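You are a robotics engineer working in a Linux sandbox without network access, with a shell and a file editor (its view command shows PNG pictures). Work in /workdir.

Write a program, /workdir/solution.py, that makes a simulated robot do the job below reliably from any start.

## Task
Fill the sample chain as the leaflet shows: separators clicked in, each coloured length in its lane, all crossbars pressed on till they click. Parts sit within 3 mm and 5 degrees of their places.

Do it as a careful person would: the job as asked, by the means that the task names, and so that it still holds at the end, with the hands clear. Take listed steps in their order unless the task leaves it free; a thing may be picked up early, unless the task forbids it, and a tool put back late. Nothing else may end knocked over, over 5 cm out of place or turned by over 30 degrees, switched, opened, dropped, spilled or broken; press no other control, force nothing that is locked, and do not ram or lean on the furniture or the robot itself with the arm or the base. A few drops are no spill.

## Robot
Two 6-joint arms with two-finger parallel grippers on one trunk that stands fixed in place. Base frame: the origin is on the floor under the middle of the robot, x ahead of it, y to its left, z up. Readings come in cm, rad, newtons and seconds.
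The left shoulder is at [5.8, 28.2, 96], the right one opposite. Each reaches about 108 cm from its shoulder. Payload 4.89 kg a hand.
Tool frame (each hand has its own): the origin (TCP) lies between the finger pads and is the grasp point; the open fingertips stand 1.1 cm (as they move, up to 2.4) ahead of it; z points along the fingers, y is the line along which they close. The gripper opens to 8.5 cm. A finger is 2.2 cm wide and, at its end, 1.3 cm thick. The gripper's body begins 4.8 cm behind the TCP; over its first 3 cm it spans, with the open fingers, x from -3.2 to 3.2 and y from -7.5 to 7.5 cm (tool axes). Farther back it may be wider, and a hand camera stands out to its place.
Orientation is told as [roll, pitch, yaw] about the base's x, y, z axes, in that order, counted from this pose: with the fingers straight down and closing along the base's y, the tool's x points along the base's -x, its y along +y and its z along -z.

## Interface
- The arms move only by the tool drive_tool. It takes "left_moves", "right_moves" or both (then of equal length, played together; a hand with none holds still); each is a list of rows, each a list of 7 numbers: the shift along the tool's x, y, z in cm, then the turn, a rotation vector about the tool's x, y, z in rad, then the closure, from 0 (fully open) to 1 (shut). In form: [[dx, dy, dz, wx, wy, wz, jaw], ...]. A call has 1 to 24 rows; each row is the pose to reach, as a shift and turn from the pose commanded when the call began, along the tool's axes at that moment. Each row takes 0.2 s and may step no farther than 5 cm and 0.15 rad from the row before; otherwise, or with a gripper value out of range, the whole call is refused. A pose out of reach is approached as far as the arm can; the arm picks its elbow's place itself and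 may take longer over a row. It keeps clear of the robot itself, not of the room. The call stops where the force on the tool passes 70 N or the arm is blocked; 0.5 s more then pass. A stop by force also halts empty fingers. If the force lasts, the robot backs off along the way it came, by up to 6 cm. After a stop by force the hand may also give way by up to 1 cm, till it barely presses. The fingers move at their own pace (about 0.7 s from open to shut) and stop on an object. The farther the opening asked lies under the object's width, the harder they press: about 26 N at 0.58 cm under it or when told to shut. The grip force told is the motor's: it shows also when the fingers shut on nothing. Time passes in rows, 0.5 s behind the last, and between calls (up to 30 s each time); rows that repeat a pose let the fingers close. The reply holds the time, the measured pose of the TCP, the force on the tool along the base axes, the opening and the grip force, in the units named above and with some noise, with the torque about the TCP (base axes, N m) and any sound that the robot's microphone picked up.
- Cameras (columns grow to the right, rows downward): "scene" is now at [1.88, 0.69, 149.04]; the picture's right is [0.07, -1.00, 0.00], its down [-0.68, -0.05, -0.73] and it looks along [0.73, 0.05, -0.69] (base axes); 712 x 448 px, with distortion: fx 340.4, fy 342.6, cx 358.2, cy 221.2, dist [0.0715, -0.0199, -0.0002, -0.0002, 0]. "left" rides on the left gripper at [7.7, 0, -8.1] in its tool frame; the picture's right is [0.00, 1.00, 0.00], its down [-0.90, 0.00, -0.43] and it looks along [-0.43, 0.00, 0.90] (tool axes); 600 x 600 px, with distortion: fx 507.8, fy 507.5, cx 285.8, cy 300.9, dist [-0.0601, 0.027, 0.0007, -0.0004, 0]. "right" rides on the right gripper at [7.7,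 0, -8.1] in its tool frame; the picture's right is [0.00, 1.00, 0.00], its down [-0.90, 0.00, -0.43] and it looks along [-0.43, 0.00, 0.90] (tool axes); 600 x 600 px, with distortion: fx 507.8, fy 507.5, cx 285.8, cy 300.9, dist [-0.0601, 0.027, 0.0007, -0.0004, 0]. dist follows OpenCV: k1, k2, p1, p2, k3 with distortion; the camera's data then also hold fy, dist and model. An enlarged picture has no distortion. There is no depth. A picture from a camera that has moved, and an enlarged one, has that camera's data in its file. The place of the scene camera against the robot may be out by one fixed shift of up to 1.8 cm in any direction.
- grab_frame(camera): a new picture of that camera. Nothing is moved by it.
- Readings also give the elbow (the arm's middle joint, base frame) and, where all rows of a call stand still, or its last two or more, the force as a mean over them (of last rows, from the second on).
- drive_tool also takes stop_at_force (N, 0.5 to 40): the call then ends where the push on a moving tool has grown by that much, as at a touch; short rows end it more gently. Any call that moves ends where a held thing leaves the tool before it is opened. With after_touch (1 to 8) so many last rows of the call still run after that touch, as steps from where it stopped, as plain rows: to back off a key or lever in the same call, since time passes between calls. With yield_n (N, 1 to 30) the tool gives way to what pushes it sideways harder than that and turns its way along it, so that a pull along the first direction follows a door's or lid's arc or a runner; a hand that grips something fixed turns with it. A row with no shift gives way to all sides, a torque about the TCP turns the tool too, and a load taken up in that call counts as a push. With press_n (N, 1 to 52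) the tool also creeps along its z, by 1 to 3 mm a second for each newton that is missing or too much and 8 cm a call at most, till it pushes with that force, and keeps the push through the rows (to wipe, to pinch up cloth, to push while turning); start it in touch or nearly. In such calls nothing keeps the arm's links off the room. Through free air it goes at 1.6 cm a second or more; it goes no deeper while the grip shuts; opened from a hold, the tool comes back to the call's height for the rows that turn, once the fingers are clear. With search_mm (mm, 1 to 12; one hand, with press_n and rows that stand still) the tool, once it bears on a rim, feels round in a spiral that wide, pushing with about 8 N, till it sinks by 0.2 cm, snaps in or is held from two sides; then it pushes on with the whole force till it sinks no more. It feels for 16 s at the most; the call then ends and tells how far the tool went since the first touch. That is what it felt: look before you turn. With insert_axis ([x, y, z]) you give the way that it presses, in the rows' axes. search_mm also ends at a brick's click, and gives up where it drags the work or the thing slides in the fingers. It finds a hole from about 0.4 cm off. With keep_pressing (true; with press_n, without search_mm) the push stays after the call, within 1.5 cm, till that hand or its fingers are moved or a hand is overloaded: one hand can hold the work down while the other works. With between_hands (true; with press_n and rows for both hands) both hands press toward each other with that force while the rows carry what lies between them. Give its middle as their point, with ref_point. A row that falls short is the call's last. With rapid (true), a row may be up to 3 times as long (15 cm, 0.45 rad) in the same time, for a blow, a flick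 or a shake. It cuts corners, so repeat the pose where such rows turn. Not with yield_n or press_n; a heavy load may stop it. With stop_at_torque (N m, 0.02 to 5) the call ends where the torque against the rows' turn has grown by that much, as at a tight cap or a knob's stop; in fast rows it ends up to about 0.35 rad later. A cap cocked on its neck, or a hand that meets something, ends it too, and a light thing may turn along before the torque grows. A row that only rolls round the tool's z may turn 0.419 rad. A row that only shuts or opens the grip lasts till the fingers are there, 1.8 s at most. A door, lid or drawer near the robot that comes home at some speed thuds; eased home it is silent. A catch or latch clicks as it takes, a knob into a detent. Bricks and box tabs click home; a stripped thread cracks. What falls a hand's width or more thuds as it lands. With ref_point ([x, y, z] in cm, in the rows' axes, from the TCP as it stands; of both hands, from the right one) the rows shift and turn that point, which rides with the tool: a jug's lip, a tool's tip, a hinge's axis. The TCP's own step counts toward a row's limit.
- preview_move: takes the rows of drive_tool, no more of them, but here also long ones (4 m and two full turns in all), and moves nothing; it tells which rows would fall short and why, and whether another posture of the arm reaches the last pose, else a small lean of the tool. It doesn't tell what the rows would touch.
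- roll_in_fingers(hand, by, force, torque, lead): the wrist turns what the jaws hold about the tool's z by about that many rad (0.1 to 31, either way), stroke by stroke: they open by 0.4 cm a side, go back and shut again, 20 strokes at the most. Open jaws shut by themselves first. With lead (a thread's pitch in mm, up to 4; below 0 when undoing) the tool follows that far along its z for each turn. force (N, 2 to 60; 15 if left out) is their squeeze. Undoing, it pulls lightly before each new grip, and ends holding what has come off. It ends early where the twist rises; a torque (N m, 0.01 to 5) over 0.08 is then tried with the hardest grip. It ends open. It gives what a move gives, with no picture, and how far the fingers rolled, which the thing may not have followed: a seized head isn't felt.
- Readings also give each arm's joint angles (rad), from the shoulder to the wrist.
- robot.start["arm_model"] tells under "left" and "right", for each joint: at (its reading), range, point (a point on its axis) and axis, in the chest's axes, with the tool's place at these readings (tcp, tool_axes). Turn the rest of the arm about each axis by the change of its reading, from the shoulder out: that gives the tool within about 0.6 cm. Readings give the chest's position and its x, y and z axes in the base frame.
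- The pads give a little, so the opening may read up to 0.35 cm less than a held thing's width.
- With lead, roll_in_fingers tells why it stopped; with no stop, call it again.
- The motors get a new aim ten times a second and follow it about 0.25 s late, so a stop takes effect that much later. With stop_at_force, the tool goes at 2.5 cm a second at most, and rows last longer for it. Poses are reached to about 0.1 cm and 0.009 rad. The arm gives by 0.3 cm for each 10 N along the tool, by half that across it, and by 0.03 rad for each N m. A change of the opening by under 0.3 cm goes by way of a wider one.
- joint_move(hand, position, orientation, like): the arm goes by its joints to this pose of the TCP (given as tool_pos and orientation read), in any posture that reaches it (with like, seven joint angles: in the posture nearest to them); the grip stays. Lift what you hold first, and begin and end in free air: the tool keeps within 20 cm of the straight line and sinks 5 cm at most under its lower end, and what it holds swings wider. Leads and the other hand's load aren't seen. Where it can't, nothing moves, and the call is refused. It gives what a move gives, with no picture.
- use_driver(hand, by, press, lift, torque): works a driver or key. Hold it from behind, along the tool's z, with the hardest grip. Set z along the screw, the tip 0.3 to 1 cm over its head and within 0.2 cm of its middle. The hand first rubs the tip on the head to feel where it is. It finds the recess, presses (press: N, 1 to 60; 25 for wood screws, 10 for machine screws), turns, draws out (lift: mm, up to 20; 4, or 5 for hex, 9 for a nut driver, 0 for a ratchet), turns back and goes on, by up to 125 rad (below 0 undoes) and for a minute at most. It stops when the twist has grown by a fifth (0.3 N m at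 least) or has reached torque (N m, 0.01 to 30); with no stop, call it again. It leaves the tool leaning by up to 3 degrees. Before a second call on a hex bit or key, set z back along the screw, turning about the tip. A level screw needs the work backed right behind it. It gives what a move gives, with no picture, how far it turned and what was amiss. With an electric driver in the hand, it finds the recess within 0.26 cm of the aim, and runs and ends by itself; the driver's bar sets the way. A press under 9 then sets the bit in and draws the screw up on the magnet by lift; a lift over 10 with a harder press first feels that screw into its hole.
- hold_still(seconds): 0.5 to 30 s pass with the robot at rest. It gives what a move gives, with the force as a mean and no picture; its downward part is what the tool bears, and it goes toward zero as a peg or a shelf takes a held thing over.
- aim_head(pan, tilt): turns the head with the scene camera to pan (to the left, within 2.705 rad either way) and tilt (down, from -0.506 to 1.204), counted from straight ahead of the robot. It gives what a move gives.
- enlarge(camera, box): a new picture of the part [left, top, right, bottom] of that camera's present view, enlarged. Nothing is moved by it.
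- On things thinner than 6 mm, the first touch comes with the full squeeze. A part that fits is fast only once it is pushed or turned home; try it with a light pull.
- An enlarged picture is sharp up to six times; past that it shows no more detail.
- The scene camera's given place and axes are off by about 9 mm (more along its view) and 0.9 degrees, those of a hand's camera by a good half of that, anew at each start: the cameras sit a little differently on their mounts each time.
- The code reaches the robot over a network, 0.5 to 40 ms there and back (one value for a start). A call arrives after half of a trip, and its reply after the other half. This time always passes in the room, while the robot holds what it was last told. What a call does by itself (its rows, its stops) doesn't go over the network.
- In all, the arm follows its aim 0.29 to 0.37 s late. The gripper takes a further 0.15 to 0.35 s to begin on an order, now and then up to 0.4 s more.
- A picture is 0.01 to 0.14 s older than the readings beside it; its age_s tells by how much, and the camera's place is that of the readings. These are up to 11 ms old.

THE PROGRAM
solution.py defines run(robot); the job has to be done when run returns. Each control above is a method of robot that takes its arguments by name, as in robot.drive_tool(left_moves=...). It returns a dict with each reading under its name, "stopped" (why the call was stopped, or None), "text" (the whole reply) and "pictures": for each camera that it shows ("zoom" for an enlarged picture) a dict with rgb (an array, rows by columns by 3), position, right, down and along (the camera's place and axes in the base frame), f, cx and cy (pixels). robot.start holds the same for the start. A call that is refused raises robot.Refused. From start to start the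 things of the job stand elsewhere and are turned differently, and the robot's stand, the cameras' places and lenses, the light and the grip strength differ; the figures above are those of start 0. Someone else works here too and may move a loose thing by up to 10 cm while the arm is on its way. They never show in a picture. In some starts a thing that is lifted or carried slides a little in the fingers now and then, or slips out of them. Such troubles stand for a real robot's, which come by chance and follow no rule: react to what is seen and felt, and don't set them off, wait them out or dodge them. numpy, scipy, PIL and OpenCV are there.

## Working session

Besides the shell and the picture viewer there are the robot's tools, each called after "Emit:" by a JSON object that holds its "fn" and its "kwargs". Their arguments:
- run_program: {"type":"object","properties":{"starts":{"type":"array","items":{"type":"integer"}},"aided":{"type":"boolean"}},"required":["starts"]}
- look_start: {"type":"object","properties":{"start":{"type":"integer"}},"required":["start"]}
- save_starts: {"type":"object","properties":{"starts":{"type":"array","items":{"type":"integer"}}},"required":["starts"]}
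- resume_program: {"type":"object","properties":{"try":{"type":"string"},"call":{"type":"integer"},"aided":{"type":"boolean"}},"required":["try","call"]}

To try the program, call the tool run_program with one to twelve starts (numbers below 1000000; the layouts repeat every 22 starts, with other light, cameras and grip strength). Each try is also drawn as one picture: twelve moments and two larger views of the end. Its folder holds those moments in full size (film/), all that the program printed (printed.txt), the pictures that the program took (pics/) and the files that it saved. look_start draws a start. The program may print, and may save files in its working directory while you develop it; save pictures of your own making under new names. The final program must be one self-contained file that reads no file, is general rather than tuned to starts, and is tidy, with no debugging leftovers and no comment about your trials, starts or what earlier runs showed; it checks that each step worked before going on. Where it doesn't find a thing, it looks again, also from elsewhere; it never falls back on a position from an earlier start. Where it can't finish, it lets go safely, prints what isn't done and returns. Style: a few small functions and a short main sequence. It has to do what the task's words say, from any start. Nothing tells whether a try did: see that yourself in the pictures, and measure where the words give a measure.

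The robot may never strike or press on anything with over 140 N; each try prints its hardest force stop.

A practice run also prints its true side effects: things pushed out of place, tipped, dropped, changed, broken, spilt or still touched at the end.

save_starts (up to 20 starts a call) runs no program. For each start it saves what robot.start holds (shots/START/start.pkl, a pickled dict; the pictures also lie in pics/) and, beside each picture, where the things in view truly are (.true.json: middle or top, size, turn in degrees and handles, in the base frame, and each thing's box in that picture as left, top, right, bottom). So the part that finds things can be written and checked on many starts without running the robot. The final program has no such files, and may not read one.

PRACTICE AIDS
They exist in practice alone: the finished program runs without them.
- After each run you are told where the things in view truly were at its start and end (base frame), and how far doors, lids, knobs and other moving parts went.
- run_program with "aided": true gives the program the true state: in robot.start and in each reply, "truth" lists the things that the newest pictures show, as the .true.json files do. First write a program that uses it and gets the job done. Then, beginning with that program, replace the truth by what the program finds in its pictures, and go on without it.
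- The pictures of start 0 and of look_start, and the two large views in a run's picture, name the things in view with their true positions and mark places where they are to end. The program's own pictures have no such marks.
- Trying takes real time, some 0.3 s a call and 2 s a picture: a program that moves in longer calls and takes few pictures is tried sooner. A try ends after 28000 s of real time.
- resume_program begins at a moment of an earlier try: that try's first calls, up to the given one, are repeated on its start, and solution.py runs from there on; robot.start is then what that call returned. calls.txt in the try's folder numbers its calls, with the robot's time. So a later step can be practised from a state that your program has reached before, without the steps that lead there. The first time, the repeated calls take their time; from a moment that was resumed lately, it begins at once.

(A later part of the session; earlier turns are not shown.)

```bash
cd /workdir; cat src/d_arms.py src/e_chain.py src/f_parts.py
```

```text
# ---------------------------------------------------------------- arms

def aimed(target, distance, heading, slant, roll=0.0):
    """The tool pose whose camera faces the target along the heading, slanted from straight down."""
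    camera = slide(target) @ spin(Z, heading) @ spin(Y, -slant) @ FINGERS_DOWN @ spin(Z, np.pi / 2 + roll)
    return camera @ slide(Z, -distance) @ inverse(CAMERA)


def backed(tool, by):
    """The tool drawn back from a grip: as nearly upward as the fingers' plane allows."""
    return slide(unit(Z - tool[2, 1] * tool[:3, 1]), by) @ tool


class Arm:
    """One arm with its gripper and its camera."""

    OFFSET, WRIST, HAND, REACH = 13.4, 10.0, 24.2, 80.8

    def __init__(self, robot, name, chain, readings):
        self.robot, self.name, self.readings = robot, name, readings
        self.side = 1 if name == "left" else -1
        self.eye = Eye(robot, name, chain)
        self.opening, self.load = FULL_OPENING, None
        self.foot = np.add(robot.start["chest position"], [6.0, 42.0 * self.side, 0.0])

    def reading(self, key):
        return np.array(self.readings[f"{self.name}_{key}"], float)

    @property
    def pose(self):
        turned = pose(self.reading("tool_pos"), Rotation.from_euler("xyz", self.reading("orientation")).as_matrix())
        return inverse(self.eye.chain) @ turned @ FINGERS_DOWN

    @property
    def base(self):
        return apply(inverse(self.eye.chain), self.foot)

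    def wrist(self, place, z):
        """How far the arm is stretched, and the tool's x axis at zero roll of the wrist."""
        centre = place - self.HAND * z - self.base
        aside = np.arcsin(np.minimum(1.0, self.OFFSET / np.hypot(centre[..., 0], centre[..., 1])))
        heading = np.arctan2(centre[..., 1], centre[..., 0]) + self.side * aside
        ahead = np.stack([np.cos(heading), np.sin(heading), 0 * heading], -1)
        link = unit(np.cross(z, np.cross(Z, ahead)))
        joint = centre - self.WRIST * link
        return np.hypot(dot(joint, ahead), joint[..., 2]), -link

    def posture(self, tool):
        stretch, x = self.wrist(tool[..., :3, 3], tool[..., :3, 2])
        return stretch, np.arctan2(dot(x, tool[..., :3, 1]), dot(x, tool[..., :3, 0]))

    def strain(self, tool):
        """How awkward the pose is for the arm; inf if it is out of reach."""
        stretch, roll = self.posture(tool)
        lean = np.arccos(np.clip(-tool[..., 2, 2], -1, 1))
        cost = 3 * lean ** 2 + 0.15 * np.maximum(stretch - self.REACH + 4, 0) + 0.03 * roll ** 2
        return np.where((stretch > 35) & (stretch < self.REACH) & (abs(roll) < 2.9) & (lean < 1.2), cost, np.inf)

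    def between(self, a, b, share):
        """The pose on the way from a to b, with the wrist kept within its range."""
        place = a[:3, 3] + share * (b[:3, 3] - a[:3, 3])
        if angle_between(a, b) < 0.5 and abs(self.posture(a)[1] - self.posture(b)[1]) < 1.5:
            return pose(place, (a @ spin(step_of(inverse(a) @ b)[3:], share))[:3, :3])
        z = unit(a[:3, 2] + share * (b[:3, 2] - a[:3, 2]))
        roll = (1 - share) * self.posture(a)[1] + share * self.posture(b)[1]
        x = apply(spin(z, -roll), self.wrist(place, z)[1])
        return pose(place, np.column_stack([x, np.cross(z, x), z]))

    def path(self, a, b, pace):
        """Poses from a to b in steps that a row may take."""
        least = max(np.linalg.norm(b[:3, 3] - a[:3, 3]) / pace, angle_between(a, b) / 0.12, 1)
        for count in itertools.count(int(np.ceil(least))):
            poses = np.array([self.between(a, b, k / count) for k in range(count + 1)])
            if angle_between(poses[1:], poses[:-1]).max() < 0.12:
                return list(poses[1:])

    def drive(self, poses, **options):
        """Play the poses as rows; returns why the arm stopped, if it did."""
        start = inverse(self.pose)
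        rows = [[*step_of(start @ p).tolist(), 1 - self.opening / FULL_OPENING] for p in poses]
        self.readings.update(heard=None)
        try:
            self.readings.update(self.robot.drive_tool(**{f"{self.name}_moves": rows}, **options))
        except self.robot.Refused as refusal:
            raise Failed(f"a move was refused: {refusal}") from None
        lost = self.load and ("left the tool" in (self.readings["stopped"] or "") or not self.holds(self.load.kind))
        if lost and not self.clicked:
            name, self.load = self.load.kind.name, None
            raise Failed(f"the {name} slipped out")
        return self.readings["stopped"]

    @property
    def clicked(self):
        return "snap" in str(self.readings["heard"])

    def holds(self, kind):
        return -0.45 < self.reading("grip_width") - kind.size[1] < 0.35

    def move(self, *goals, pace=4.0, **options):
        """Go through the goals in turn; returns why the arm stopped, if it did."""
        poses = [self.pose]
        for goal in goals:
            poses += self.path(poses[-1], goal, pace)
        for chunk in np.array_split(np.array(poses[1:]), -(-(len(poses) - 1) // 20)):
            if self.drive(chunk, **options):
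                return self.readings["stopped"]
        return None

    def short_of(self, goal):
        return np.linalg.norm(self.pose[:3, 3] - goal[:3, 3])

    def settle(self, goal):
        """Take out what a long move leaves over."""
        for _ in range(3):
            if self.short_of(goal) > 0.035 or angle_between(self.pose, goal) > 0.006:
                self.move(goal)

    def reach_to(self, goal, slack=0.1):
        """Go there gently; nothing may be in the way before the last bit."""
        if self.move(goal, pace=0.5, stop_at_force=4) and self.short_of(goal) > slack:
            raise Failed("something is in the hand's way")

    def set_fingers(self, opening):
        self.opening = opening
        self.drive([self.pose] * 2)

    def raised(self, tool):
        """The pose, lifted as far as hand and load need to pass over everything."""
        points = hand(self.load.kind.size[1] if self.load else self.opening).points
        points = np.vstack([points, self.load.points]) if self.load else points
        return lifted(tool, max(0.0, SAFE_Z - apply(tool, points)[:, 2].min()))

    def rise(self):
        start = lifted(self.pose, 2.0) if self.load else backed(self.pose, 2.0)
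        self.move(start, self.raised(start), pace=1.2)

    def go(self, goal):
        """Travel to the goal, or to right above it if it lies low."""
        start = self.raised(self.pose)
        way = [self.raised(p) for p in self.path(start, self.raised(goal), 3.6)]
        if self.move(start, *way, way[-1]) or self.short_of(way[-1]) > 2.0:
            raise Failed(f"the {self.name} arm did not get there")

    def park(self):
        rest = inverse(self.eye.chain) @ slide(self.foot + [42, 20 * self.side, 8]) @ FINGERS_DOWN
        if self.short_of(rest) > 2.0:
            self.go(rest)

    def look(self, points=None):
        own = Thing(hand(round(float(self.reading("grip_width")), 1)), self.pose)
        return self.eye.picture(self.eye.chain @ self.pose @ CAMERA, points, [own])

    def look_at(self, target, sight, distance, relief, width=40):
        """A picture of the target from as near that direction as the arm can come."""
        self.opening = FULL_OPENING
        tools = aimed(target, distance, *lattice(span(0, 6.0, 0.26), span(0, 0.9, 0.15), span(0, 5.8, 0.52)).T)
        cost = (8 * np.linalg.norm((tools @ CAMERA)[:, :3, 2] - sight, axis=1) + self.strain(tools)
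                + 0.4 * abs(self.posture(tools)[1] - self.posture(self.pose)[1]))
        for tool in tools[np.argsort(cost)[:np.isfinite(cost).sum()]]:
            if relief.gap(apply(tool, hand(FULL_OPENING).points), 1.5) > 2.0:
                self.go(tool)
                return self.look(target + lattice(*[(-width / 2, width / 2)] * 2, [0]))
        raise Failed(f"the {self.name} camera can't see that place")


# ---------------------------------------------------------------- finding the chain

def chain_offset(view, reach, angles):
    """The shift and turn on the bench that lay the chain's black ladder on the picture."""
    walls = lattice([-5.4, 5.4], span(-14, 14, 1.4), [2.0, 3.2, 4.3])
    rungs = lattice(span(-4, 4, 1), LINKS, [FLOOR_Z])
    gaps = lattice(span(-2, 4, 1), [-14, -8.4, -2.8, 2.8, 8.4, 14], [1.0])
    around = np.vstack([lattice([-9.5, 11], span(-15, 15, 1.5), [0]), lattice(span(-6, 6, 1.5), [-18, 18], [1])])
    dark = cv2.GaussianBlur(view.likeness("dark"), (0, 0), 0.25 * float(view.scale(np.zeros(3))))
    best = np.zeros(3)
    for spacing, width, turns in ((max(0.4, reach / 30), reach, angles), (0.2, 1.0, span(-0.04, 0.04, 0.02))):
        shifts = best * [1, 1, 0] + lattice(span(-width, width, spacing), span(-width, width, spacing), [0])
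        tried = []
        for angle in best[2] + np.asarray(turns):
            score = sum(weight * view.sample(dark, shifts[:, None] + apply(spin(Z, angle), part), 0.3).mean(1)
                        for weight, part in ((1, walls), (0.7, rungs), (-0.8, gaps), (-0.6, around)))
            tried.append((score.max(), *shifts[score.argmax(), :2], angle))
        top, *best = max(tried)
        best = np.array(best)
    return top, slide(best * [1, 1, 0]) @ spin(Z, best[2])


def find_screw(view, near, reach):
    """The pixel of the hexagon socket of the screw near that point, or None."""
    cell, rim = 0.04, 10
    offsets = np.arange(-int(reach / cell) - rim, int(reach / cell) + rim + 1) * cell
    points = near + plane(offsets, offsets, 0)
    patch = view.sample(view.grey, points)
    radius = np.hypot(*np.mgrid[-rim:rim + 1, -rim:rim + 1]) * cell
    head, mask = cv2.GaussianBlur(np.float32(radius > 0.2), (0, 0), 1), np.float32(radius < 0.35)
    kernel = (head - head[mask > 0].mean()) * mask
    contrast = cv2.matchTemplate(patch, kernel / (kernel ** 2).sum(), cv2.TM_CCORR)
    match = np.nan_to_num(cv2.matchTemplate(patch, head, cv2.TM_CCOEFF_NORMED, mask=mask), posinf=0, neginf=0)
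    match *= np.clip(contrast / 40, 0, 1)
    i, j = np.add(np.unravel_index(match[1:-1, 1:-1].argmax(), np.subtract(match.shape, 2)), 1)
    if match[i, j] < 0.75:
        return None
    peak = [(a - c) / (2 * (a - 2 * b + c) - 1e-9) for a, b, c in (match[i - 1:i + 2, j], match[i, j - 1:j + 2])]
    return view.project(points[i + rim, j + rim] + cell * np.clip([*peak, 0], -1, 1))


def sightings(view, offset, reach):
    found = [(view, screw, find_screw(view, apply(offset, screw), reach)) for screw in SCREWS]
    return [item for item in found if item[2] is not None]


def adjust(eye, seen, chain_doubt, mount_doubt):
    """Fit the camera's mount and the chain's place to the screws seen; returns their errors."""
    chain, mount = eye.chain, step_of(eye.mount)

    def errors(x):
        eye.mount, eye.chain = step(x[:6]), chain @ step([*x[6:9], 0, 0, x[9]])
        misses = [(view.project(screw) - uv) / view.scale(screw) for view, screw, uv in seen]
        return np.r_[0.02 * x[:6] / mount_doubt, 0.02 * x[6:] / chain_doubt, np.ravel(misses)]

    x = least_squares(errors, np.r_[mount, np.zeros(4)], loss="soft_l1", f_scale=0.04).x
    return np.linalg.norm(errors(x)[10:].reshape(-1, 2), axis=1)


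def calibrate(arm):
    """Look at the chain's screws from all round, which gives the camera's mount and the chain's place."""
    doubts = np.array([5, 5, 2, 0.3]), np.array([0.8, 0.8, 0.8, 0.01, 0.01, 0.01])
    views, seen = [], []
    for distance, heading, slant in ((36, 1.6, 0.1), (30, 2.5, -0.35), (29, 1.6, 0.6), (33, 0, 0.55),
                                     (30, -1.5, 0.65), (31, -1.0, 0.2)):
        tools = slide(unit(arm.base * [1, 1, 0]), span(0, 15, 1)) @ aimed(2 * Z, distance, arm.side * heading, slant)
        for tool in tools[np.isfinite(arm.strain(tools))][:1]:
            arm.go(tool)
            views.append(arm.look())
            arm.eye.balance(views[-1])
            _, offset = chain_offset(views[-1], 3.0 if seen else 6.0, [0.0] if seen else span(-0.15, 0.15, 0.05))
            if not seen:
                arm.eye.chain, offset = arm.eye.chain @ offset, np.eye(4)
            seen += sightings(views[-1], offset, 0.8)
            adjust(arm.eye, seen, *doubts)
    for reach in (0.4, 0.2):
        seen = [item for view in views for item in sightings(view, np.eye(4), reach)]
        misses = adjust(arm.eye, seen, *doubts)
    if len(seen) < 14 or np.median(misses) > 0.08:
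        raise Failed("the chain's screws were not found")


def calibrate_head(view, chain):
    """Fit the scene camera's mount to the chain's place as the hands have found it."""
    eye = view.eye
    seen = sightings(view, chain_offset(view, 2.0, [0.0])[1], 0.8)
    eye.mount, eye.chain = inverse(view.told) @ chain @ inverse(eye.chain) @ view.told @ eye.mount, chain
    if len(seen) >= 4:
        adjust(eye, seen, np.full(4, 1e-3), np.array([1, 1, 1.5, 0.015, 0.015, 0.015]))


# ---------------------------------------------------------------- measuring things

FREE = np.diag([2, 2, 2, 0.05, 0.3, 0.3])
IN_HAND = np.diag([0.5, 0.1, 0.3, 0.002, 0.1, 0.005])


def level(at):
    """The freedom of a thing at that pose to slide and turn on what it lies on."""
    return np.kron(np.eye(2), at[:3, :3].T) @ np.diag([2, 2, 0.01, 0.001, 0.001, 0.3])


def best_fit(kind, guesses, views, freedom, others, reach=1.0):
    """The support and pose of the best fit from these poses."""
    things = [Thing(kind, at) for at in guesses]
    supports = [fit(thing, views, freedom, reach, others) for thing in things]
    return max(supports), things[np.argmax(supports)].at


def on_ray(at, view, height):
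    """The pose moved along the camera's line of sight to that height."""
    ray = at[:3, 3] - view.pose[:3, 3]
    return slide(ray, (height - at[2, 3]) / ray[2]) @ at


def grooves(at, view):
    """How strongly the three grooves of a crossbar's top show on this face."""
    face = view.sample(view.grey, apply(at, plane(span(-3.6, 3.6, 0.1), span(-0.66, 0.66, 0.02), 0)), np.nan)
    ridges = face - cv2.blur(face, (9, 1))
    return float(np.std(np.median(np.nan_to_num(ridges / (face + 10)), axis=0)))


def measure_bar(near, flat, views, others):
    middle = slide(Z, 0.3)
    guesses = [on_ray(flat, views[0], z) @ spin(Y, pitch) @ middle for z in (0.8, 1.9, 3.2, 4.6) for pitch in (0, -0.2, 0.2)]
    guesses += [on_ray(flat, views[0], z) @ spin(X, roll) @ middle for z in (1.0, 2.2) for roll in (-1.15, 1.15)]
    _, at = best_fit(BAR, [near, *guesses], views, FREE, others)
    support, at = best_fit(BAR, at @ spin(X, [0, -0.15, 0.15, -0.3, 0.3]), views, FREE, others, 0.3)
    upright, turned = sorted((at, at @ slide(Z, -0.6) @ spin(X, np.pi)), key=lambda p: -p[2, 2])
    plain = np.median([grooves(upright, view) for view in views]) < 0.018
    return support, turned if upright[2, 2] > 0.7 and plain else upright


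def measure_length(kind, near, flat, views, others):
    guesses = [on_ray(flat, views[0], z) @ spin(Y, pitch) for z in (0.8, 2.2, 3.8, 5.6) for pitch in (0, -0.1, 0.1)]
    support, at = best_fit(kind, [near, *guesses], views, FREE, others)
    across = unit(np.cross(Z, at[:3, 0]))
    return support, pose(at[:3, 3], np.column_stack([at[:3, 0], across, np.cross(at[:3, 0], across)]))


def measure(thing, views, others):
    """The support and pose of a thing near its known place, from a view from above and slanting ones."""
    kind, near = thing.kind, thing.at
    if kind is SEPARATOR:
        return best_fit(kind, [near], views, level(near), others, 0.4)
    area = [(c - 3.5, c + 3.5) for c in thing.place[:2]]
    known = [other for other in others if other.kind is not PLATE and other.kind.colour == kind.colour]
    _, flat = next(locate(kind, views[:1], near[2, 3], known, area), (0, near))
    if kind is BAR:
        return measure_bar(near, flat, views, others)
    if kind.round:
        return measure_length(kind, near, flat, views, others)
    return best_fit(kind, [near, flat], views, level(flat), others)
```

```bash
cd /workdir; cat src/g_plan.py src/h_bench.py src/z_main.py
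```

```text
# ---------------------------------------------------------------- planning grips

Plan = namedtuple("Plan", "cost arm tool held opening goal", defaults=[None] * 5)
NO_PLAN = Plan(np.inf)
CLEARANCE = 0.08

# How far closing may turn the part, the spare opening, the room kept round the hand, and what that costs.
STYLES = ((0.0, 1.4, 0.4, 0.0), (0.0, 0.9, 0.2, 0.4), (0.0, 0.5, 0.1, 1.0), (0.3, 1.9, 0.3, 1.5), (0.6, 3.2, 0.3, 2.2))


def cheapest(plans):
    return min(plans, key=lambda plan: plan.cost, default=NO_PLAN)


def upper_face(thing):
    """The frame, within the thing's own, of the face of its body that looks up, and the body's half size in it."""
    turns = spin(Y, np.arange(4) * np.pi / 2)
    turn = turns[(thing.at @ turns)[:, 2, 2].argmax()]
    half = abs(thing.kind.size @ turn[:3, :3]) / 2
    return slide(thing.kind.shape[0].mean(0)) @ turn @ slide(Z, half[2]), half


def pinch(width, tilt, depth):
    """Tool poses over a face: tilted, the fingertips that deep past it, and the pads' touch centred on its origin."""
    tools = spin(Y, tilt) @ FINGERS_DOWN
    pad = apply(tools, lattice(span(-1.1, 1.1, 0.1), [0], fingertip(width) - span(0, 2, 0.1)))
    top = pad[..., 2].min(-1) + depth
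    touch = pad[..., 2] < top[:, None]
    return slide(X, -dot(pad[..., 0], touch) / touch.sum(-1)) @ slide(Z, -top) @ tools


def placing(arm, held, kind, goals, relief):
    """The cost and the goal of the best place to let go of a part so held."""
    tools = goals @ inverse(held)
    cost = arm.strain(tools) + 0.6 * (goals[:, 2, 3] - goals[:, 2, 3].min())
    points = np.vstack([hand(kind.size[1]).points, hand(round(kind.size[1] + 0.6, 1)).points])
    for k in np.argsort(cost)[:np.isfinite(cost).sum()]:
        if relief.gap(apply(tools[k], points), 0.2) > CLEARANCE:
            return cost[k], goals[k]
    return np.inf, None


def plan_grip(arm, thing, goals, relief, shares=span(-0.8, 0.8, 0.1), tilts=span(-0.8, 0.8, 0.2)):
    """The best way for the arm to take the part, at these shares of its half length, to one of the goals."""
    kind, (face, half) = thing.kind, upper_face(thing)
    top = apply(thing.at @ face, lattice(span(-half[0], half[0], 0.4), [0], [0]))
    if not len(goals) or relief.gap(top, 0) < -0.8:
        return NO_PLAN
    alongs = np.unique(np.round(np.multiply(shares, half[0] * 2)) / 2)
    along, tilt, depth, flip = lattice(alongs, tilts, kind.depths, [0, np.pi]).T
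    pivots = face @ slide(X, along) @ slide(Z, -half[2])
    grips = face @ slide(X, along) @ pinch(kind.size[1], tilt, depth) @ spin(Z, flip)
    effort = 0.04 * along ** 2 + 1.5 * np.log(kind.depths[0] / depth) + np.where(kind.round & (abs(tilt) > 0.5), np.inf, 0)
    ahead = np.min([arm.strain(goal @ grips) for goal in goals], axis=0)
    best = NO_PLAN
    for swing, spare, room, price in STYLES:
        if best.cost < price + ahead.min() or (swing and (kind.round or relief.gap(top, 3.0) < 0)):
            break
        rolls = span(-0.6, 0.6, 0.2) if kind.round else [-0.2, 0, 0.2]
        usable = np.flatnonzero(np.isfinite(effort + ahead))
        k, roll, yaw = lattice(usable, rolls, list({-swing, swing})).T
        k, opening = k.astype(int), round(kind.size[1] + spare, 1)
        if not len(k):
            break
        tools = thing.at @ pivots[k] @ spin(Z, yaw) @ spin(X, roll) @ inverse(pivots)[k] @ grips[k]
        cost = price + effort[k] + arm.strain(tools) + abs(roll) * (0.5 if kind.round else 3)
        cost[(depth[k] - abs(roll) * half[1] < kind.depths[-1] - 0.01) & (not kind.round)] = np.inf
        order = np.argsort(cost + ahead[k])
        for batch in np.array_split(order, len(order) // 100 + 1):
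            batch = batch[cost[batch] + ahead[k[batch]] < best.cost - 0.3]
            for n in batch[relief.gap(apply(tools[batch], hand(opening).points), room) > CLEARANCE][:25]:
                held = inverse(grips[k[n]])
                extra, goal = placing(arm, held, kind, goals, relief)
                if goal is not None:
                    extra += 0.02 * half[0] * abs(arm.posture(tools[n])[1] - arm.posture(goal @ grips[k[n]])[1])
                    best = cheapest([best, Plan(cost[n] + extra, arm, tools[n], held, opening, goal)])
    return best


def free_spots(thing, relief):
    """Poses of the part, with the same face up, on bare bench with room all round; the handiest first."""
    kind, attitude = thing.kind, pose(axes=upper_face(thing)[0][:3, :3].T)
    x, y, yaw = lattice(span(-11, 25, 2), span(-60, 60, 2), np.arange(4) * np.pi / 2).T
    corners = skin(kind.shape, 1.0)
    spots = slide(X, x) @ slide(Y, y) @ spin(Z, yaw) @ lifted(attitude, -apply(attitude, corners)[:, 2].min())
    points = apply(spots, corners) * [1, 1, 0]
    inside = (points[..., 0].min(1) > (-6 if kind.round else -12.5)) & (abs(points[..., 1]).max(1) < 64)
    order = np.argsort(np.hypot(2 * x, y) + 6 * np.maximum(-4 - x, 0))
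    return spots[order][((relief.gap(points, 2.2) >= 0) & inside)[order]]


def plan_drag(arm, point, shift, relief):
    """How to set the shut fingertips on that point so that they can draw it along; it follows by half."""
    yaw, lean, x, y = lattice(np.arange(12) * np.pi / 6, [0, -0.35, 0.35, -0.7, 0.7], *[span(-1.2, 1.2, 0.2)] * 2).T
    tools = (slide(point - shift / 2) @ slide(X, x) @ slide(Y, y) @ spin(Z, yaw) @ spin(Y, lean) @ FINGERS_DOWN
             @ slide(X, 1.1 * np.sign(lean)) @ slide(Z, -fingertip(0)))
    cost = arm.strain(tools) + (x ** 2 + y ** 2) * (1 + 20 * abs(lean)) + abs(lean)
    for n in np.argsort(cost)[:min(1500, np.isfinite(cost).sum())]:
        if relief.gap(apply(slide(shift, [0, 1, 2]) @ tools[n], hand(0.0).points), 0.1).min() > CLEARANCE:
            return Plan(cost[n], arm, tools[n], goal=slide(shift, 2) @ tools[n])
    return NO_PLAN


# ---------------------------------------------------------------- keeping track of the bench

class Bench:
    """What lies where, and the cameras that tell it."""

    def __init__(self, robot):
        readings, ahead = dict(robot.start), slide([78.0, 0.0, BENCH_HEIGHT])
        self.robot, self.head, self.head_told = robot, Eye(robot, "scene", ahead), None
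        self.arms = [Arm(robot, name, ahead, readings) for name in ("left", "right")]
        self.loose, self.seated, self.views = [], [], []

    def others(self, thing=None):
        return [other for other in FIXED + self.loose + self.seated if other is not thing]

    def use(self, arm):
        """Park every arm but this one."""
        for other in self.arms:
            if other is not arm:
                other.park()
        return arm

    def nearest(self, place):
        return min(self.arms, key=lambda arm: np.linalg.norm(arm.base - place))

    def overview(self, xs, ys):
        self.use(None)
        return self.head.picture(self.head_told, lattice(xs, ys, [0, 5]))

    def find_chain(self):
        self.use(None)
        self.robot.aim_head(pan=0.0, tilt=0.76)
        self.head_told = self.head.picture().told
        view = self.overview([-20, 25], [-45, 45])
        self.head.balance(view)
        self.head.chain = self.head.chain @ chain_offset(view, 27.0, span(-0.5, 0.5, 0.1))[1]
        for arm in self.arms:
            arm.eye.chain = self.head.chain
            calibrate(self.use(arm))
        calibrate_head(self.overview([-9, 9], [-20, 20]), self.arms[0].eye.chain)

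    def inspect(self, thing, arm=None):
        """Look at the thing from three sides and correct its pose; False if it isn't there."""
        arm, length = self.use(arm or self.nearest(thing.place)), thing.kind.size[0]
        relief, across = Relief(self.others()), spin(Z, np.arctan2(thing.at[1, 1], thing.at[0, 1]) + 0.4)[:3, 0]
        self.views = [arm.look_at(apply(thing.at, X * side * length / 4), unit(0.75 * side * across - Z),
                                  24 + length / 3, relief, length + 9) for side in (0, 1, -1)]
        support, at = measure(thing, self.views, self.others(thing))
        if support > 0.55:
            thing.at = at
        return support > 0.55

    def sweep(self):
        """Pictures of the whole bench from above, by the hands."""
        relief = Relief(self.others())
        return [self.use(self.nearest(place)).look_at(place, -Z, 44, relief, 60)
                for place in lattice([8], [-48, -24, 0, 24, 48], [0])]

    def missing(self, kind):
        wanted = {BAR: len(NOTCHES), SEPARATOR: len(SLOTS)}.get(kind, 1)
        return wanted - sum(thing.kind is kind for thing in self.others())

    def find(self, kind, views):
        """Take a close look at the likeliest places till all things of this kind are known."""
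        known = [thing for thing in self.others() if thing.kind is not PLATE and not (kind is RACK and thing.kind is BAR)]
        for _, at in itertools.islice(locate(kind, views, 2.0 if kind.round else kind.rest, known), self.missing(kind) + 2):
            thing = Thing(kind, at)
            if self.inspect(thing) and not any(other.kind is kind and np.linalg.norm(other.place - thing.place) < 1
                                               for other in self.others()):
                self.loose.append(thing)
                if kind is STAND:
                    self.check_sockets(thing)
            if not self.missing(kind):
                return

    def check_sockets(self, stand):
        for at in stand.at @ pose(SOCKETS):
            if fit(Thing(SEPARATOR, at), self.views, level(at) / 20, 0.2, self.others()) > 0.45:
                self.loose.append(Thing(SEPARATOR, at))

    def take_stock(self):
        """Find every loose thing anew: first from the head, then from above."""
        self.loose = []
        for look in (lambda: [self.overview([-14, 36], ys) for ys in ((-66, -16), (-27, 27), (16, 66))], self.sweep):
            look = functools.cache(look)
            for kind in (*LANES, STAND, TRAY, RACK, BAR):
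                if self.missing(kind):
                    self.find(kind, look())


# ---------------------------------------------------------------- the job

def let_go(bench):
    """Leave both hands empty and above everything."""
    for arm in sorted(bench.arms, key=lambda arm: arm.load is not None):
        with contextlib.suppress(Failed):
            if arm.load:
                put_anywhere(bench, arm)
        with contextlib.suppress(Failed):
            arm.load = None
            arm.set_fingers(round(min(float(arm.reading("grip_width")) + 0.6, FULL_OPENING), 1))
            arm.rise()
            arm.park()


def fill(bench, seats):
    """Work till one of the seats is filled, looking at everything anew after a mishap."""
    count = len(bench.seated)
    for _ in range(16):
        try:
            advance(bench, seats)
        except Failed as mishap:
            print(f"Trying again: {mishap}.")
            let_go(bench)
            bench.take_stock()
        if len(bench.seated) > count:
            return
    raise Failed("too many attempts")


def run(robot):
    bench = Bench(robot)
    try:
        bench.find_chain()
        bench.take_stock()
        for slot in SLOTS:
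            fill(bench, {SEPARATOR: slot})
        for _ in LANES:
            fill(bench, LANES)
        for notch in NOTCHES:
            fill(bench, {BAR: notch})
        print("The chain is filled.")
    except Failed as trouble:
        print(f"Stopped: {trouble}.")
    let_go(bench)
```

```bash
cd /workdir; cat src/i_actions.py; cat dev/dbg.py dev/mk.py
```

```text
# ---------------------------------------------------------------- handling parts

def pick(bench, thing, plan):
    """Take the part as planned, after a last look from right above it."""
    arm, before = bench.use(plan.arm), thing.at
    arm.opening = plan.opening
    arm.go(backed(plan.tool, 5.0))
    support = fit(thing, [arm.look()], level(before) / 8, 0.4, bench.others(thing))
    if support < 0.3 or np.linalg.norm(thing.place - before[:3, 3]) > 0.6:
        raise Failed(f"the {thing.kind.name} has been moved")
    tool = thing.at @ inverse(before) @ plan.tool
    arm.reach_to(backed(tool, 2.0))
    arm.settle(backed(tool, 2.0))
    arm.reach_to(tool, 0.25)
    arm.set_fingers(0.0)
    if not arm.holds(thing.kind):
        raise Failed(f"the fingers missed the {thing.kind.name}")
    arm.load = Thing(thing.kind, inverse(arm.pose) @ tool @ plan.held)
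    arm.load.at[1, 3] = 0
    bench.loose.remove(thing)
    arm.rise()
    return arm


def release(arm, where):
    """Open the fingers, note the part in that list and draw back."""
    part, arm.load = Thing(arm.load.kind, arm.pose @ arm.load.at), None
    where.append(part)
    arm.set_fingers(round(part.kind.size[1] + 0.6, 1))
    arm.rise()


def put_down(bench, arm, goal):
    """Lower the part till it touches."""
    tool = goal @ inverse(arm.load.at)
    arm.go(tool)
    if not arm.move(lifted(tool, 0.7), pace=0.5, stop_at_force=2):
        arm.move(lifted(tool, -0.4), pace=0.1, stop_at_force=1.5)
    release(arm, bench.loose)


def put_anywhere(bench, arm):
    """Set the held part down on a free spot, the way up that it is."""
    relief, part = Relief(bench.others()), Thing(arm.load.kind, arm.pose @ arm.load.at)
    _, goal = placing(arm, arm.load.at, part.kind, free_spots(part, relief)[:60], relief)
    if goal is None:
        raise Failed(f"there is no room to put the {part.kind.name} down")
    put_down(bench, arm, goal)


def gauge(arm, goal):
    """Measure how the part sits in the fingers, holding it beside its goal against the pale bench."""
    tool = goal @ inverse(arm.load.at)
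    arm.go(slide(X, 4.5 * np.sign(tool[0, 0])) @ tool)
    part = Thing(arm.load.kind, arm.pose @ arm.load.at)
    if fit(part, [arm.look()], IN_HAND, 0.6) > 0.4:
        arm.load.at = inverse(arm.pose) @ part.at
        arm.load.at[1, 3] = 0


def press_home(arm, goal, force):
    """Feel the part into its seat and push; True if it clicks."""
    tool = goal @ inverse(arm.load.at)
    down = (-tool[2, :3]).tolist()
    arm.go(tool)
    arm.move(lifted(tool, 1.0), pace=0.5, stop_at_force=4)
    arm.settle(lifted(tool, 1.0))
    arm.drive([arm.pose] * 4, press_n=force, search_mm=4, insert_axis=down)
    if not arm.clicked and arm.pose[2, 3] < tool[2, 3] + 0.3:
        arm.drive([arm.pose] * 12, press_n=1.4 * force, insert_axis=down)
    return arm.clicked


def click_in(bench, arm, seat):
    """Seat the held part, or else put it down for a fresh grip."""
    kind = arm.load.kind
    _, goal = placing(arm, arm.load.at, kind, seat @ EITHER_WAY, Relief(bench.others()))
    for _ in range(0 if goal is None else 3):
        if kind is BAR:
            gauge(arm, goal)
        if press_home(arm, goal, 20 if kind is BAR else 14):
            release(arm, bench.seated)
            bench.seated[-1].at = seat
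            return
        arm.rise()
    put_anywhere(bench, arm)


def lay(bench, arm, goal):
    """Let a length go as low over its lane as the fingers can come."""
    tool = goal @ inverse(arm.load.at)
    arm.go(tool)
    if not arm.move(tool, pace=0.5, stop_at_force=3):
        arm.settle(tool)
    release(arm, bench.loose)
    bench.loose[-1].at = LANES[bench.loose[-1].kind]


def hand_over(bench, giver, offer):
    """Hold an upside-down crossbar on end, for the other hand to take by its top; returns that arm."""
    taker = next(arm for arm in bench.arms if arm is not giver)
    giver.go(offer @ inverse(giver.load.at))
    giver.settle(offer @ inverse(giver.load.at))
    tool = min(offer @ pinch(BAR.size[1], [0.45], 0.9) @ EITHER_WAY, key=taker.strain)
    taker.opening = 3.6
    taker.go(tool @ slide(Z, -16))
    taker.move(tool @ slide(Z, -4))
    taker.reach_to(tool)
    taker.settle(tool)
    taker.set_fingers(0.0)
    if not taker.holds(BAR):
        raise Failed("the other hand missed the crossbar")
    giver.load, taker.load = None, Thing(BAR, inverse(taker.pose) @ offer)
    giver.set_fingers(3.6)
    giver.move(giver.pose @ slide(Z, -8))
    return bench.use(taker)


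def drag(bench, plan):
    """Draw a part along under the shut fingertips, pressing lightly."""
    arm = bench.use(plan.arm)
    arm.opening = 0.0
    arm.go(plan.tool)
    arm.reach_to(lifted(plan.tool, 0.9))
    arm.settle(lifted(plan.tool, 0.9))
    if arm.move(lifted(plan.tool, -0.4), pace=0.1, stop_at_force=2):
        start, end = lifted(np.array([plan.tool, plan.goal]), arm.pose[2, 3] - plan.tool[2, 3] - 0.1)
        arm.move(start, start, end, end, pace=0.15)
    arm.rise()


# ---------------------------------------------------------------- choosing the next step

Step = namedtuple("Step", "cost arm do")


def in_chain(thing):
    return (abs(thing.points[:, :2]) < [6.0, 17.5]).all(1).any()


def in_lane(length):
    off = length.place - LANES[length.kind][:3, 3]
    return (abs(off) < [0.9, 8.0, 0.45]).all() and abs(length.at[1, 0]) > 0.99


def trim(bench, length, relief):
    """Accept a length that lies true in its lane, or roll it nearer."""
    off, skew = (length.place - LANES[length.kind][:3, 3]) * [1, 1, 0], length.at[0, 0] / length.at[1, 0]
    if np.linalg.norm(off) < 0.16 and abs(skew) < 0.05:
        return Step(0, None, lambda: (bench.loose.remove(length), bench.seated.append(length)))
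    y = 8.4 * np.sign(skew * off[0])
    point = length.place + [skew * (y - off[1]), y - off[1], length.kind.size[2] / 2]
    shift = np.clip(-off - X * skew * y * (abs(skew) >= 0.05), -0.8, 0.8)
    plan = cheapest(plan_drag(arm, point, shift, relief) for arm in bench.arms)
    return Step(plan.cost, plan.arm, lambda: drag(bench, plan))


def offer_to(arm):
    """Where this arm holds a crossbar on end, its top toward the other arm."""
    return pose([-2, 0, 14], np.column_stack([Z, -arm.side * X, -arm.side * Y]))


def onward(bench, thing, seat, relief):
    """The step that takes the part toward its seat."""
    kind = thing.kind
    if kind.round:
        goals = np.vstack([lifted(goal, span(0.1, 4.3, 0.3)) for goal in seat @ EITHER_WAY])
        plan = cheapest(plan_grip(arm, thing, goals, relief, span(-0.3, 0.3, 0.06)) for arm in bench.arms)
        return Step(plan.cost, plan.arm, lambda: lay(bench, pick(bench, thing, plan), plan.goal))
    if kind is BAR and thing.at[2, 2] < 0:
        plan = cheapest(plan_grip(arm, Thing(BAR, at), offer_to(arm)[None], relief, [-0.6, -0.7], [-0.45, -0.6])
                        for arm in bench.arms for at in thing.at @ EITHER_WAY)
        return Step(plan.cost + 2, plan.arm,
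                    lambda: click_in(bench, hand_over(bench, pick(bench, thing, plan), plan.goal), seat))
    tilts = span(-0.6, 0.6, 0.2) if thing.at[2, 2] > 0.7 else [-0.8, 0.8]
    plan = cheapest(plan_grip(arm, thing, seat @ EITHER_WAY, relief, span(-0.3, 0.3, 0.1), tilts) for arm in bench.arms)
    return Step(plan.cost, plan.arm, lambda: click_in(bench, pick(bench, thing, plan), seat))


def aside(bench, thing, seat, relief):
    """The step that takes the part to a free spot, from which it can go on to its seat if it has one."""
    spots = free_spots(thing, relief)
    if seat is not None:
        spots = (spot for spot in spots[:40] if onward(bench, Thing(thing.kind, spot), seat, relief).cost < np.inf)
    spots = np.array(list(itertools.islice(spots, 8)))
    plan = cheapest(plan_grip(arm, thing, spots, relief) for arm in bench.arms)
    return Step(plan.cost + 10, plan.arm, lambda: put_down(bench, pick(bench, thing, plan), plan.goal))


def nudge(bench, thing, relief):
    """The step that tips a part off its edge, or draws it to where the fingers have more room."""
    face, half = upper_face(thing)
    point = (thing.at @ face)[:3, 3]
    if on_edge(thing):
        point = thing.place + (thing.at[:3, 1] * np.sign(thing.at[2, 1])) * half[1]
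        shifts = [-0.8 * unit(thing.at[:3, thing.kind.size.argmin()] * [1, 1, 0])]
    else:
        turn, share = lattice(np.arange(12) * np.pi / 6, [0.6, 1.2, 1.8]).T
        shifts = spin(Z, turn)[:, :3, 0] * share[:, None] * half[1]
        beside = apply(thing.at @ face, lattice(span(-half[0], half[0], 0.5), span(-2, 2, 0.2) + 0.1, [-0.5]))
        beside += np.sign(dot(beside - point, thing.at[:3, 1]))[:, None] * thing.at[:3, 1] * half[1]
        room = (relief.gap((beside + shifts[:, None])[:, :, None], 0) > 0).mean(1)
        free = relief.gap(thing.points + shifts[:, None], 0) > min(0, relief.gap(thing.points, 0)) - 0.15
        order = np.argsort(-room - 0.01 * shifts @ unit(bench.nearest(point).base - point))
        shifts = shifts[order][free[order]]
    plans = (cheapest(plan_drag(arm, point, shift, relief) for arm in bench.arms) for shift in shifts[:12])
    plan = next((plan for plan in plans if plan.arm), NO_PLAN)
    return Step(plan.cost + 20, plan.arm, lambda: drag(bench, plan))


def on_edge(thing):
    return abs(thing.at[2, 1]) > 0.65


def choices(bench, thing, seat):
    """The steps that may be taken with this part, the most direct first. Without a seat it only has to make way."""
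    relief = Relief(bench.others(thing))
    if seat is not None and thing.kind.round and in_lane(thing):
        yield trim(bench, thing, relief)
    if not on_edge(thing):
        if seat is not None:
            yield onward(bench, thing, seat, relief)
        yield aside(bench, thing, seat, relief)
    yield nudge(bench, thing, relief)


def advance(bench, seats):
    """Take one step toward filling one of the seats, given by kind; loose parts in the chain come first."""
    def options(thing):
        return choices(bench, thing, seats.get(thing.kind))

    parts = [thing for thing in bench.loose if thing.kind.depths]
    parts = [thing for thing in parts if in_chain(thing)] or [thing for thing in parts if thing.kind in seats]
    for steps in itertools.zip_longest(*map(options, parts), fillvalue=Step(np.inf, None, None)):
        step, thing = min(zip(steps, parts), key=lambda pair: pair[0].cost)
        if step.cost < np.inf:
            if not bench.inspect(thing, step.arm):
                raise Failed(f"the {thing.kind.name} is not where it was")
            return next((step.do for step in options(thing) if step.cost < np.inf), lambda: None)()
    raise Failed(f"no {' or '.join(kind.name for kind in seats)} could be found or reached")


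# ======================================================= dev only
import pickle, builtins, time as _time, traceback
np.set_printoptions(precision=2, suppress=True, linewidth=200)
_log=open('log.txt','w'); _T0=_time.time(); _S={'n':0,'rec':[],'robot':None,'bench':None}
def print(*a): builtins.print(*a,file=_log,flush=True)
def ps(at):
    return '(%.2f %.2f %.2f | yaw %.0f xz %.2f yz %.2f zz %.2f)'%(*at[:3,3],np.degrees(np.arctan2(at[1,0],at[0,0])),at[2,0],at[2,1],at[2,2])
class _Robot:
    def __init__(s,r): s.r=r; s.start=r.start; s.Refused=r.Refused; s.truth=None
    def __getattr__(s,k):
        def call(**kw):
            _S['n']+=1; out=getattr(s.r,k)(**kw); s.last=out
            if out.get('truth'): s.truth=out['truth']
            return out
        return call
def _truth(thing,eye):
    T=_S['robot'].truth
    if not T: return ''
    key={'rack':'cable rest','tray':'crossbar stand','stand':'separator stand'}.get(thing.kind.name,thing.kind.name.split()[0])
    c=[t for t in T if (t['name']==key or (thing.kind.round and key in t['name']))]
    if not c: return ' T:none'
    mid=apply(thing.at,np.array([thing.kind.shape[:,0].min(0),thing.kind.shape[:,1].max(0)]).mean(0))
    P=[apply(inverse(eye.chain),t['centre'])*[1,1,0]+Z*(t['centre'][2]-74) for t in c]
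    k=int(np.argmin([np.linalg.norm(p-mid) for p in P]))
    return ' T:err %s yaw %s tilt %s'%(mid-P[k],c[k]['yaw'],c[k]['tilt'])
def _vrec(v): return dict(n=v.n,name=v.eye.name,chain=v.eye.chain,mount=v.eye.mount,tint=v.tint,own=[(o.at,o.kind.shape[1,0,1]*2) for o in v.own])
def _trec(ts): return [(t.kind.name,t.at.copy()) for t in ts]
def _wrap(owner,name,after=None,before=None):
    g=globals(); f=getattr(owner,name) if owner else g[name]
    def w(*a,**k):
        pre=before(*a,**k) if before else None
        t=_time.process_time(); r=f(*a,**k)
        if after: after(r,pre,_time.process_time()-t,*a,**k)
        return r
    setattr(owner,name,w) if owner else g.__setitem__(name,w)
def _pic(v,pre,dt,eye,*a,**k): v.n=_S['n']; v.tint=eye.tint.copy()
_wrap(Eye,'picture',_pic)
def _drv(r,pre,dt,arm,poses,**o):
    st=arm.readings
    if r or st['heard'] or 'press_n' in o or _S.get('trace'):
        print('   #%d t%.0f %s'%(_S['n'],st['time'],arm.name[0]),{k:v for k,v in o.items() if k!='insert_axis'},'at',arm.pose[:3,3],'load',(arm.pose@arm.load.at)[:3,3] if arm.load else None,'F',arm.reading('wrist_force'),'w',arm.reading('grip_width'),st['heard'],(r or '')[:110])
_wrap(Arm,'drive',_drv)
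def _meas(r,pre,dt,thing,views,others):
    print(' #%d measure %s %s sup %.2f %s moved %.2f %.1fs'%(_S['n'],views[0].eye.name[0],thing.kind.name,r[0],ps(r[1]),np.linalg.norm(r[1][:3,3]-thing.place),dt)+_truth(Thing(thing.kind,r[1]),views[0].eye))
    _S['rec'].append(dict(what='measure',n=_S['n'],thing=_trec([thing])[0],views=[_vrec(v) for v in views],others=_trec(others),result=r,truth=_S['robot'].truth))
_wrap(None,'measure',_meas)
import sys as _sys
def _fit(r,pre,dt,thing,views,freedom,reach=1.0,others=()):
    who=_sys._getframe(2).f_code.co_name
    if who in('pick','gauge','check_sockets'):
        print('  #%d %s fit %s sup %.2f step %s'%(_S['n'],who,thing.kind.name,r,step_of(inverse(pre)@thing.at))+_truth(thing,views[0].eye))
        _S['rec'].append(dict(what=who,n=_S['n'],thing=(thing.kind.name,pre),views=[_vrec(v) for v in views],others=_trec(others),result=(r,thing.at.copy()),truth=_S['robot'].truth))
_wrap(None,'fit',_fit,lambda thing,*a,**k:thing.at.copy())
def _pick(bench,thing,plan):
    print(' #%d PICK %s %s cost %.2f open %.1f toolz %s held %s -> %s'%(_S['n'],plan.arm.name,thing.kind.name,plan.cost,plan.opening,plan.tool[:3,2],plan.held[:3,3],ps(plan.goal)))
_wrap(None,'pick',None,_pick)
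_wrap(None,'drag',None,lambda bench,plan:print(' #%d DRAG %s at %s by %s'%(_S['n'],plan.arm.name,plan.tool[:3,3],plan.goal[:3,3]-plan.tool[:3,3])))
for _n in('hand_over','put_down','put_anywhere','let_go'): _wrap(None,_n,None,lambda *a,_n=_n:print(' #%d %s'%(_S['n'],_n)))
def _state(bench):
    return dict(n=_S['n'],cal={e.name:(e.chain,e.mount,e.tint) for e in [bench.head]+[a.eye for a in bench.arms]},told=bench.head_told,loose=_trec(bench.loose),seated=_trec(bench.seated),opening=[a.opening for a in bench.arms])
def _adv(bench,seats):
    kind,seat=next(iter(seats.items()))
    print('#%d t%.0f real %.0f cpu %.0f ADVANCE %s %s seated %d'%(_S['n'],bench.arms[0].readings['time'],_time.time()-_T0,_time.process_time(),kind.name,seat[:3,3],len(bench.seated)))
    _S['fails']=sum(l.startswith('Trying') for l in open('log.txt'))
    if _S['fails']>_S.get('maxfail',3): raise RuntimeError('too many failures (dev)')
    _S['rec'].append(dict(what='state',**_state(bench))); _save()
_wrap(None,'advance',None,_adv)
_wrap(None,'calibrate',lambda r,p,dt,arm:print('#%d calibrated'%_S['n'],arm.name,ps(arm.eye.chain),step_of(arm.eye.mount),arm.eye.tint,'%.1fs'%dt))
def _find(bench,kind,views):
    print('#%d find %s x%d'%(_S['n'],kind.name,bench.missing(kind)))
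    _S['rec'].append(dict(what='find',n=_S['n'],kind=kind.name,views=[_vrec(v) for v in views],others=_trec(bench.others())))
_wrap(Bench,'find',None,_find)
_wrap(Bench,'__init__',lambda r,p,dt,b,robot:_S.update(bench=b))
def _save(): pickle.dump(_S['rec'],open('rec.pkl','wb'))
KINDS={k.name:k for k in(*LANES,STAND,TRAY,RACK,BAR,SEPARATOR,CHAIN,PLATE,BACKDROP)}
_run=run
def run(robot):
    r=_S['robot']=_Robot(robot)
    try: globals().get('experiment',_run)(r)
    except Exception: print(traceback.format_exc()); builtins.print(traceback.format_exc()[-600:])
    finally:
        _save(); b=_S['bench']; print('END #%d real %.0f cpu %.0f'%(_S['n'],_time.time()-_T0,_time.process_time()))
        if b: pickle.dump(_state(b),open('end.pkl','wb'))
        builtins.print('seated',len(b.seated) if b else None,'calls',_S['n'],'retries',[l.strip()[14:] for l in open('log.txt') if l.startswith('Trying')][:8])
import sys,glob,re
# mk.py clean | mk.py [exp.py [run ncall]]
src=''.join(open(f).read() for f in sorted(glob.glob('/workdir/src/*.py')))
if sys.argv[1:2]!=['clean']:
    src+=open('/workdir/dev/dbg.py').read()
    if len(sys.argv)>2:
        import pickle,json,numpy as np
        run,n=sys.argv[2],int(sys.argv[3])
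        st=[r for r in pickle.load(open(f'/workdir/runs/{run}/rec.pkl','rb')) if r['what']=='state' and r['n']==n][-1]
        lens={c:json.load(open(f'/workdir/runs/{run}/pics/000_{c}.json')) for c in('left','right','scene')}
        import base64
        src+=f'''
import base64
ST=pickle.loads(base64.b64decode({base64.b64encode(pickle.dumps(st))!r}))
LENS={lens!r}
def resumed(robot):
    robot.start=dict(robot.start); robot.start.update(robot.hold_still(seconds=0.5))
    robot.start['pictures']={{c:dict(l,rgb=np.zeros((448,712,3) if c=='scene' else (600,600,3),np.uint8)) for c,l in LENS.items()}}
    b=Bench(robot); _S['n']+=ST['n']
    for e in [b.head]+[a.eye for a in b.arms]: e.chain,e.mount,e.tint=ST['cal'][e.name]
    for a,o in zip(b.arms,ST['opening']): a.opening=o
    b.head_told=ST['told']; b.loose,b.seated=([Thing(KINDS[n],at) for n,at in ST[k]] for k in('loose','seated'))
    return b
'''
    if len(sys.argv)>1: src+=open(sys.argv[1]).read()
open('/workdir/solution.py','w').write(src); compile(src,'solution.py','exec'); print(len(src.splitlines()),'lines')
```

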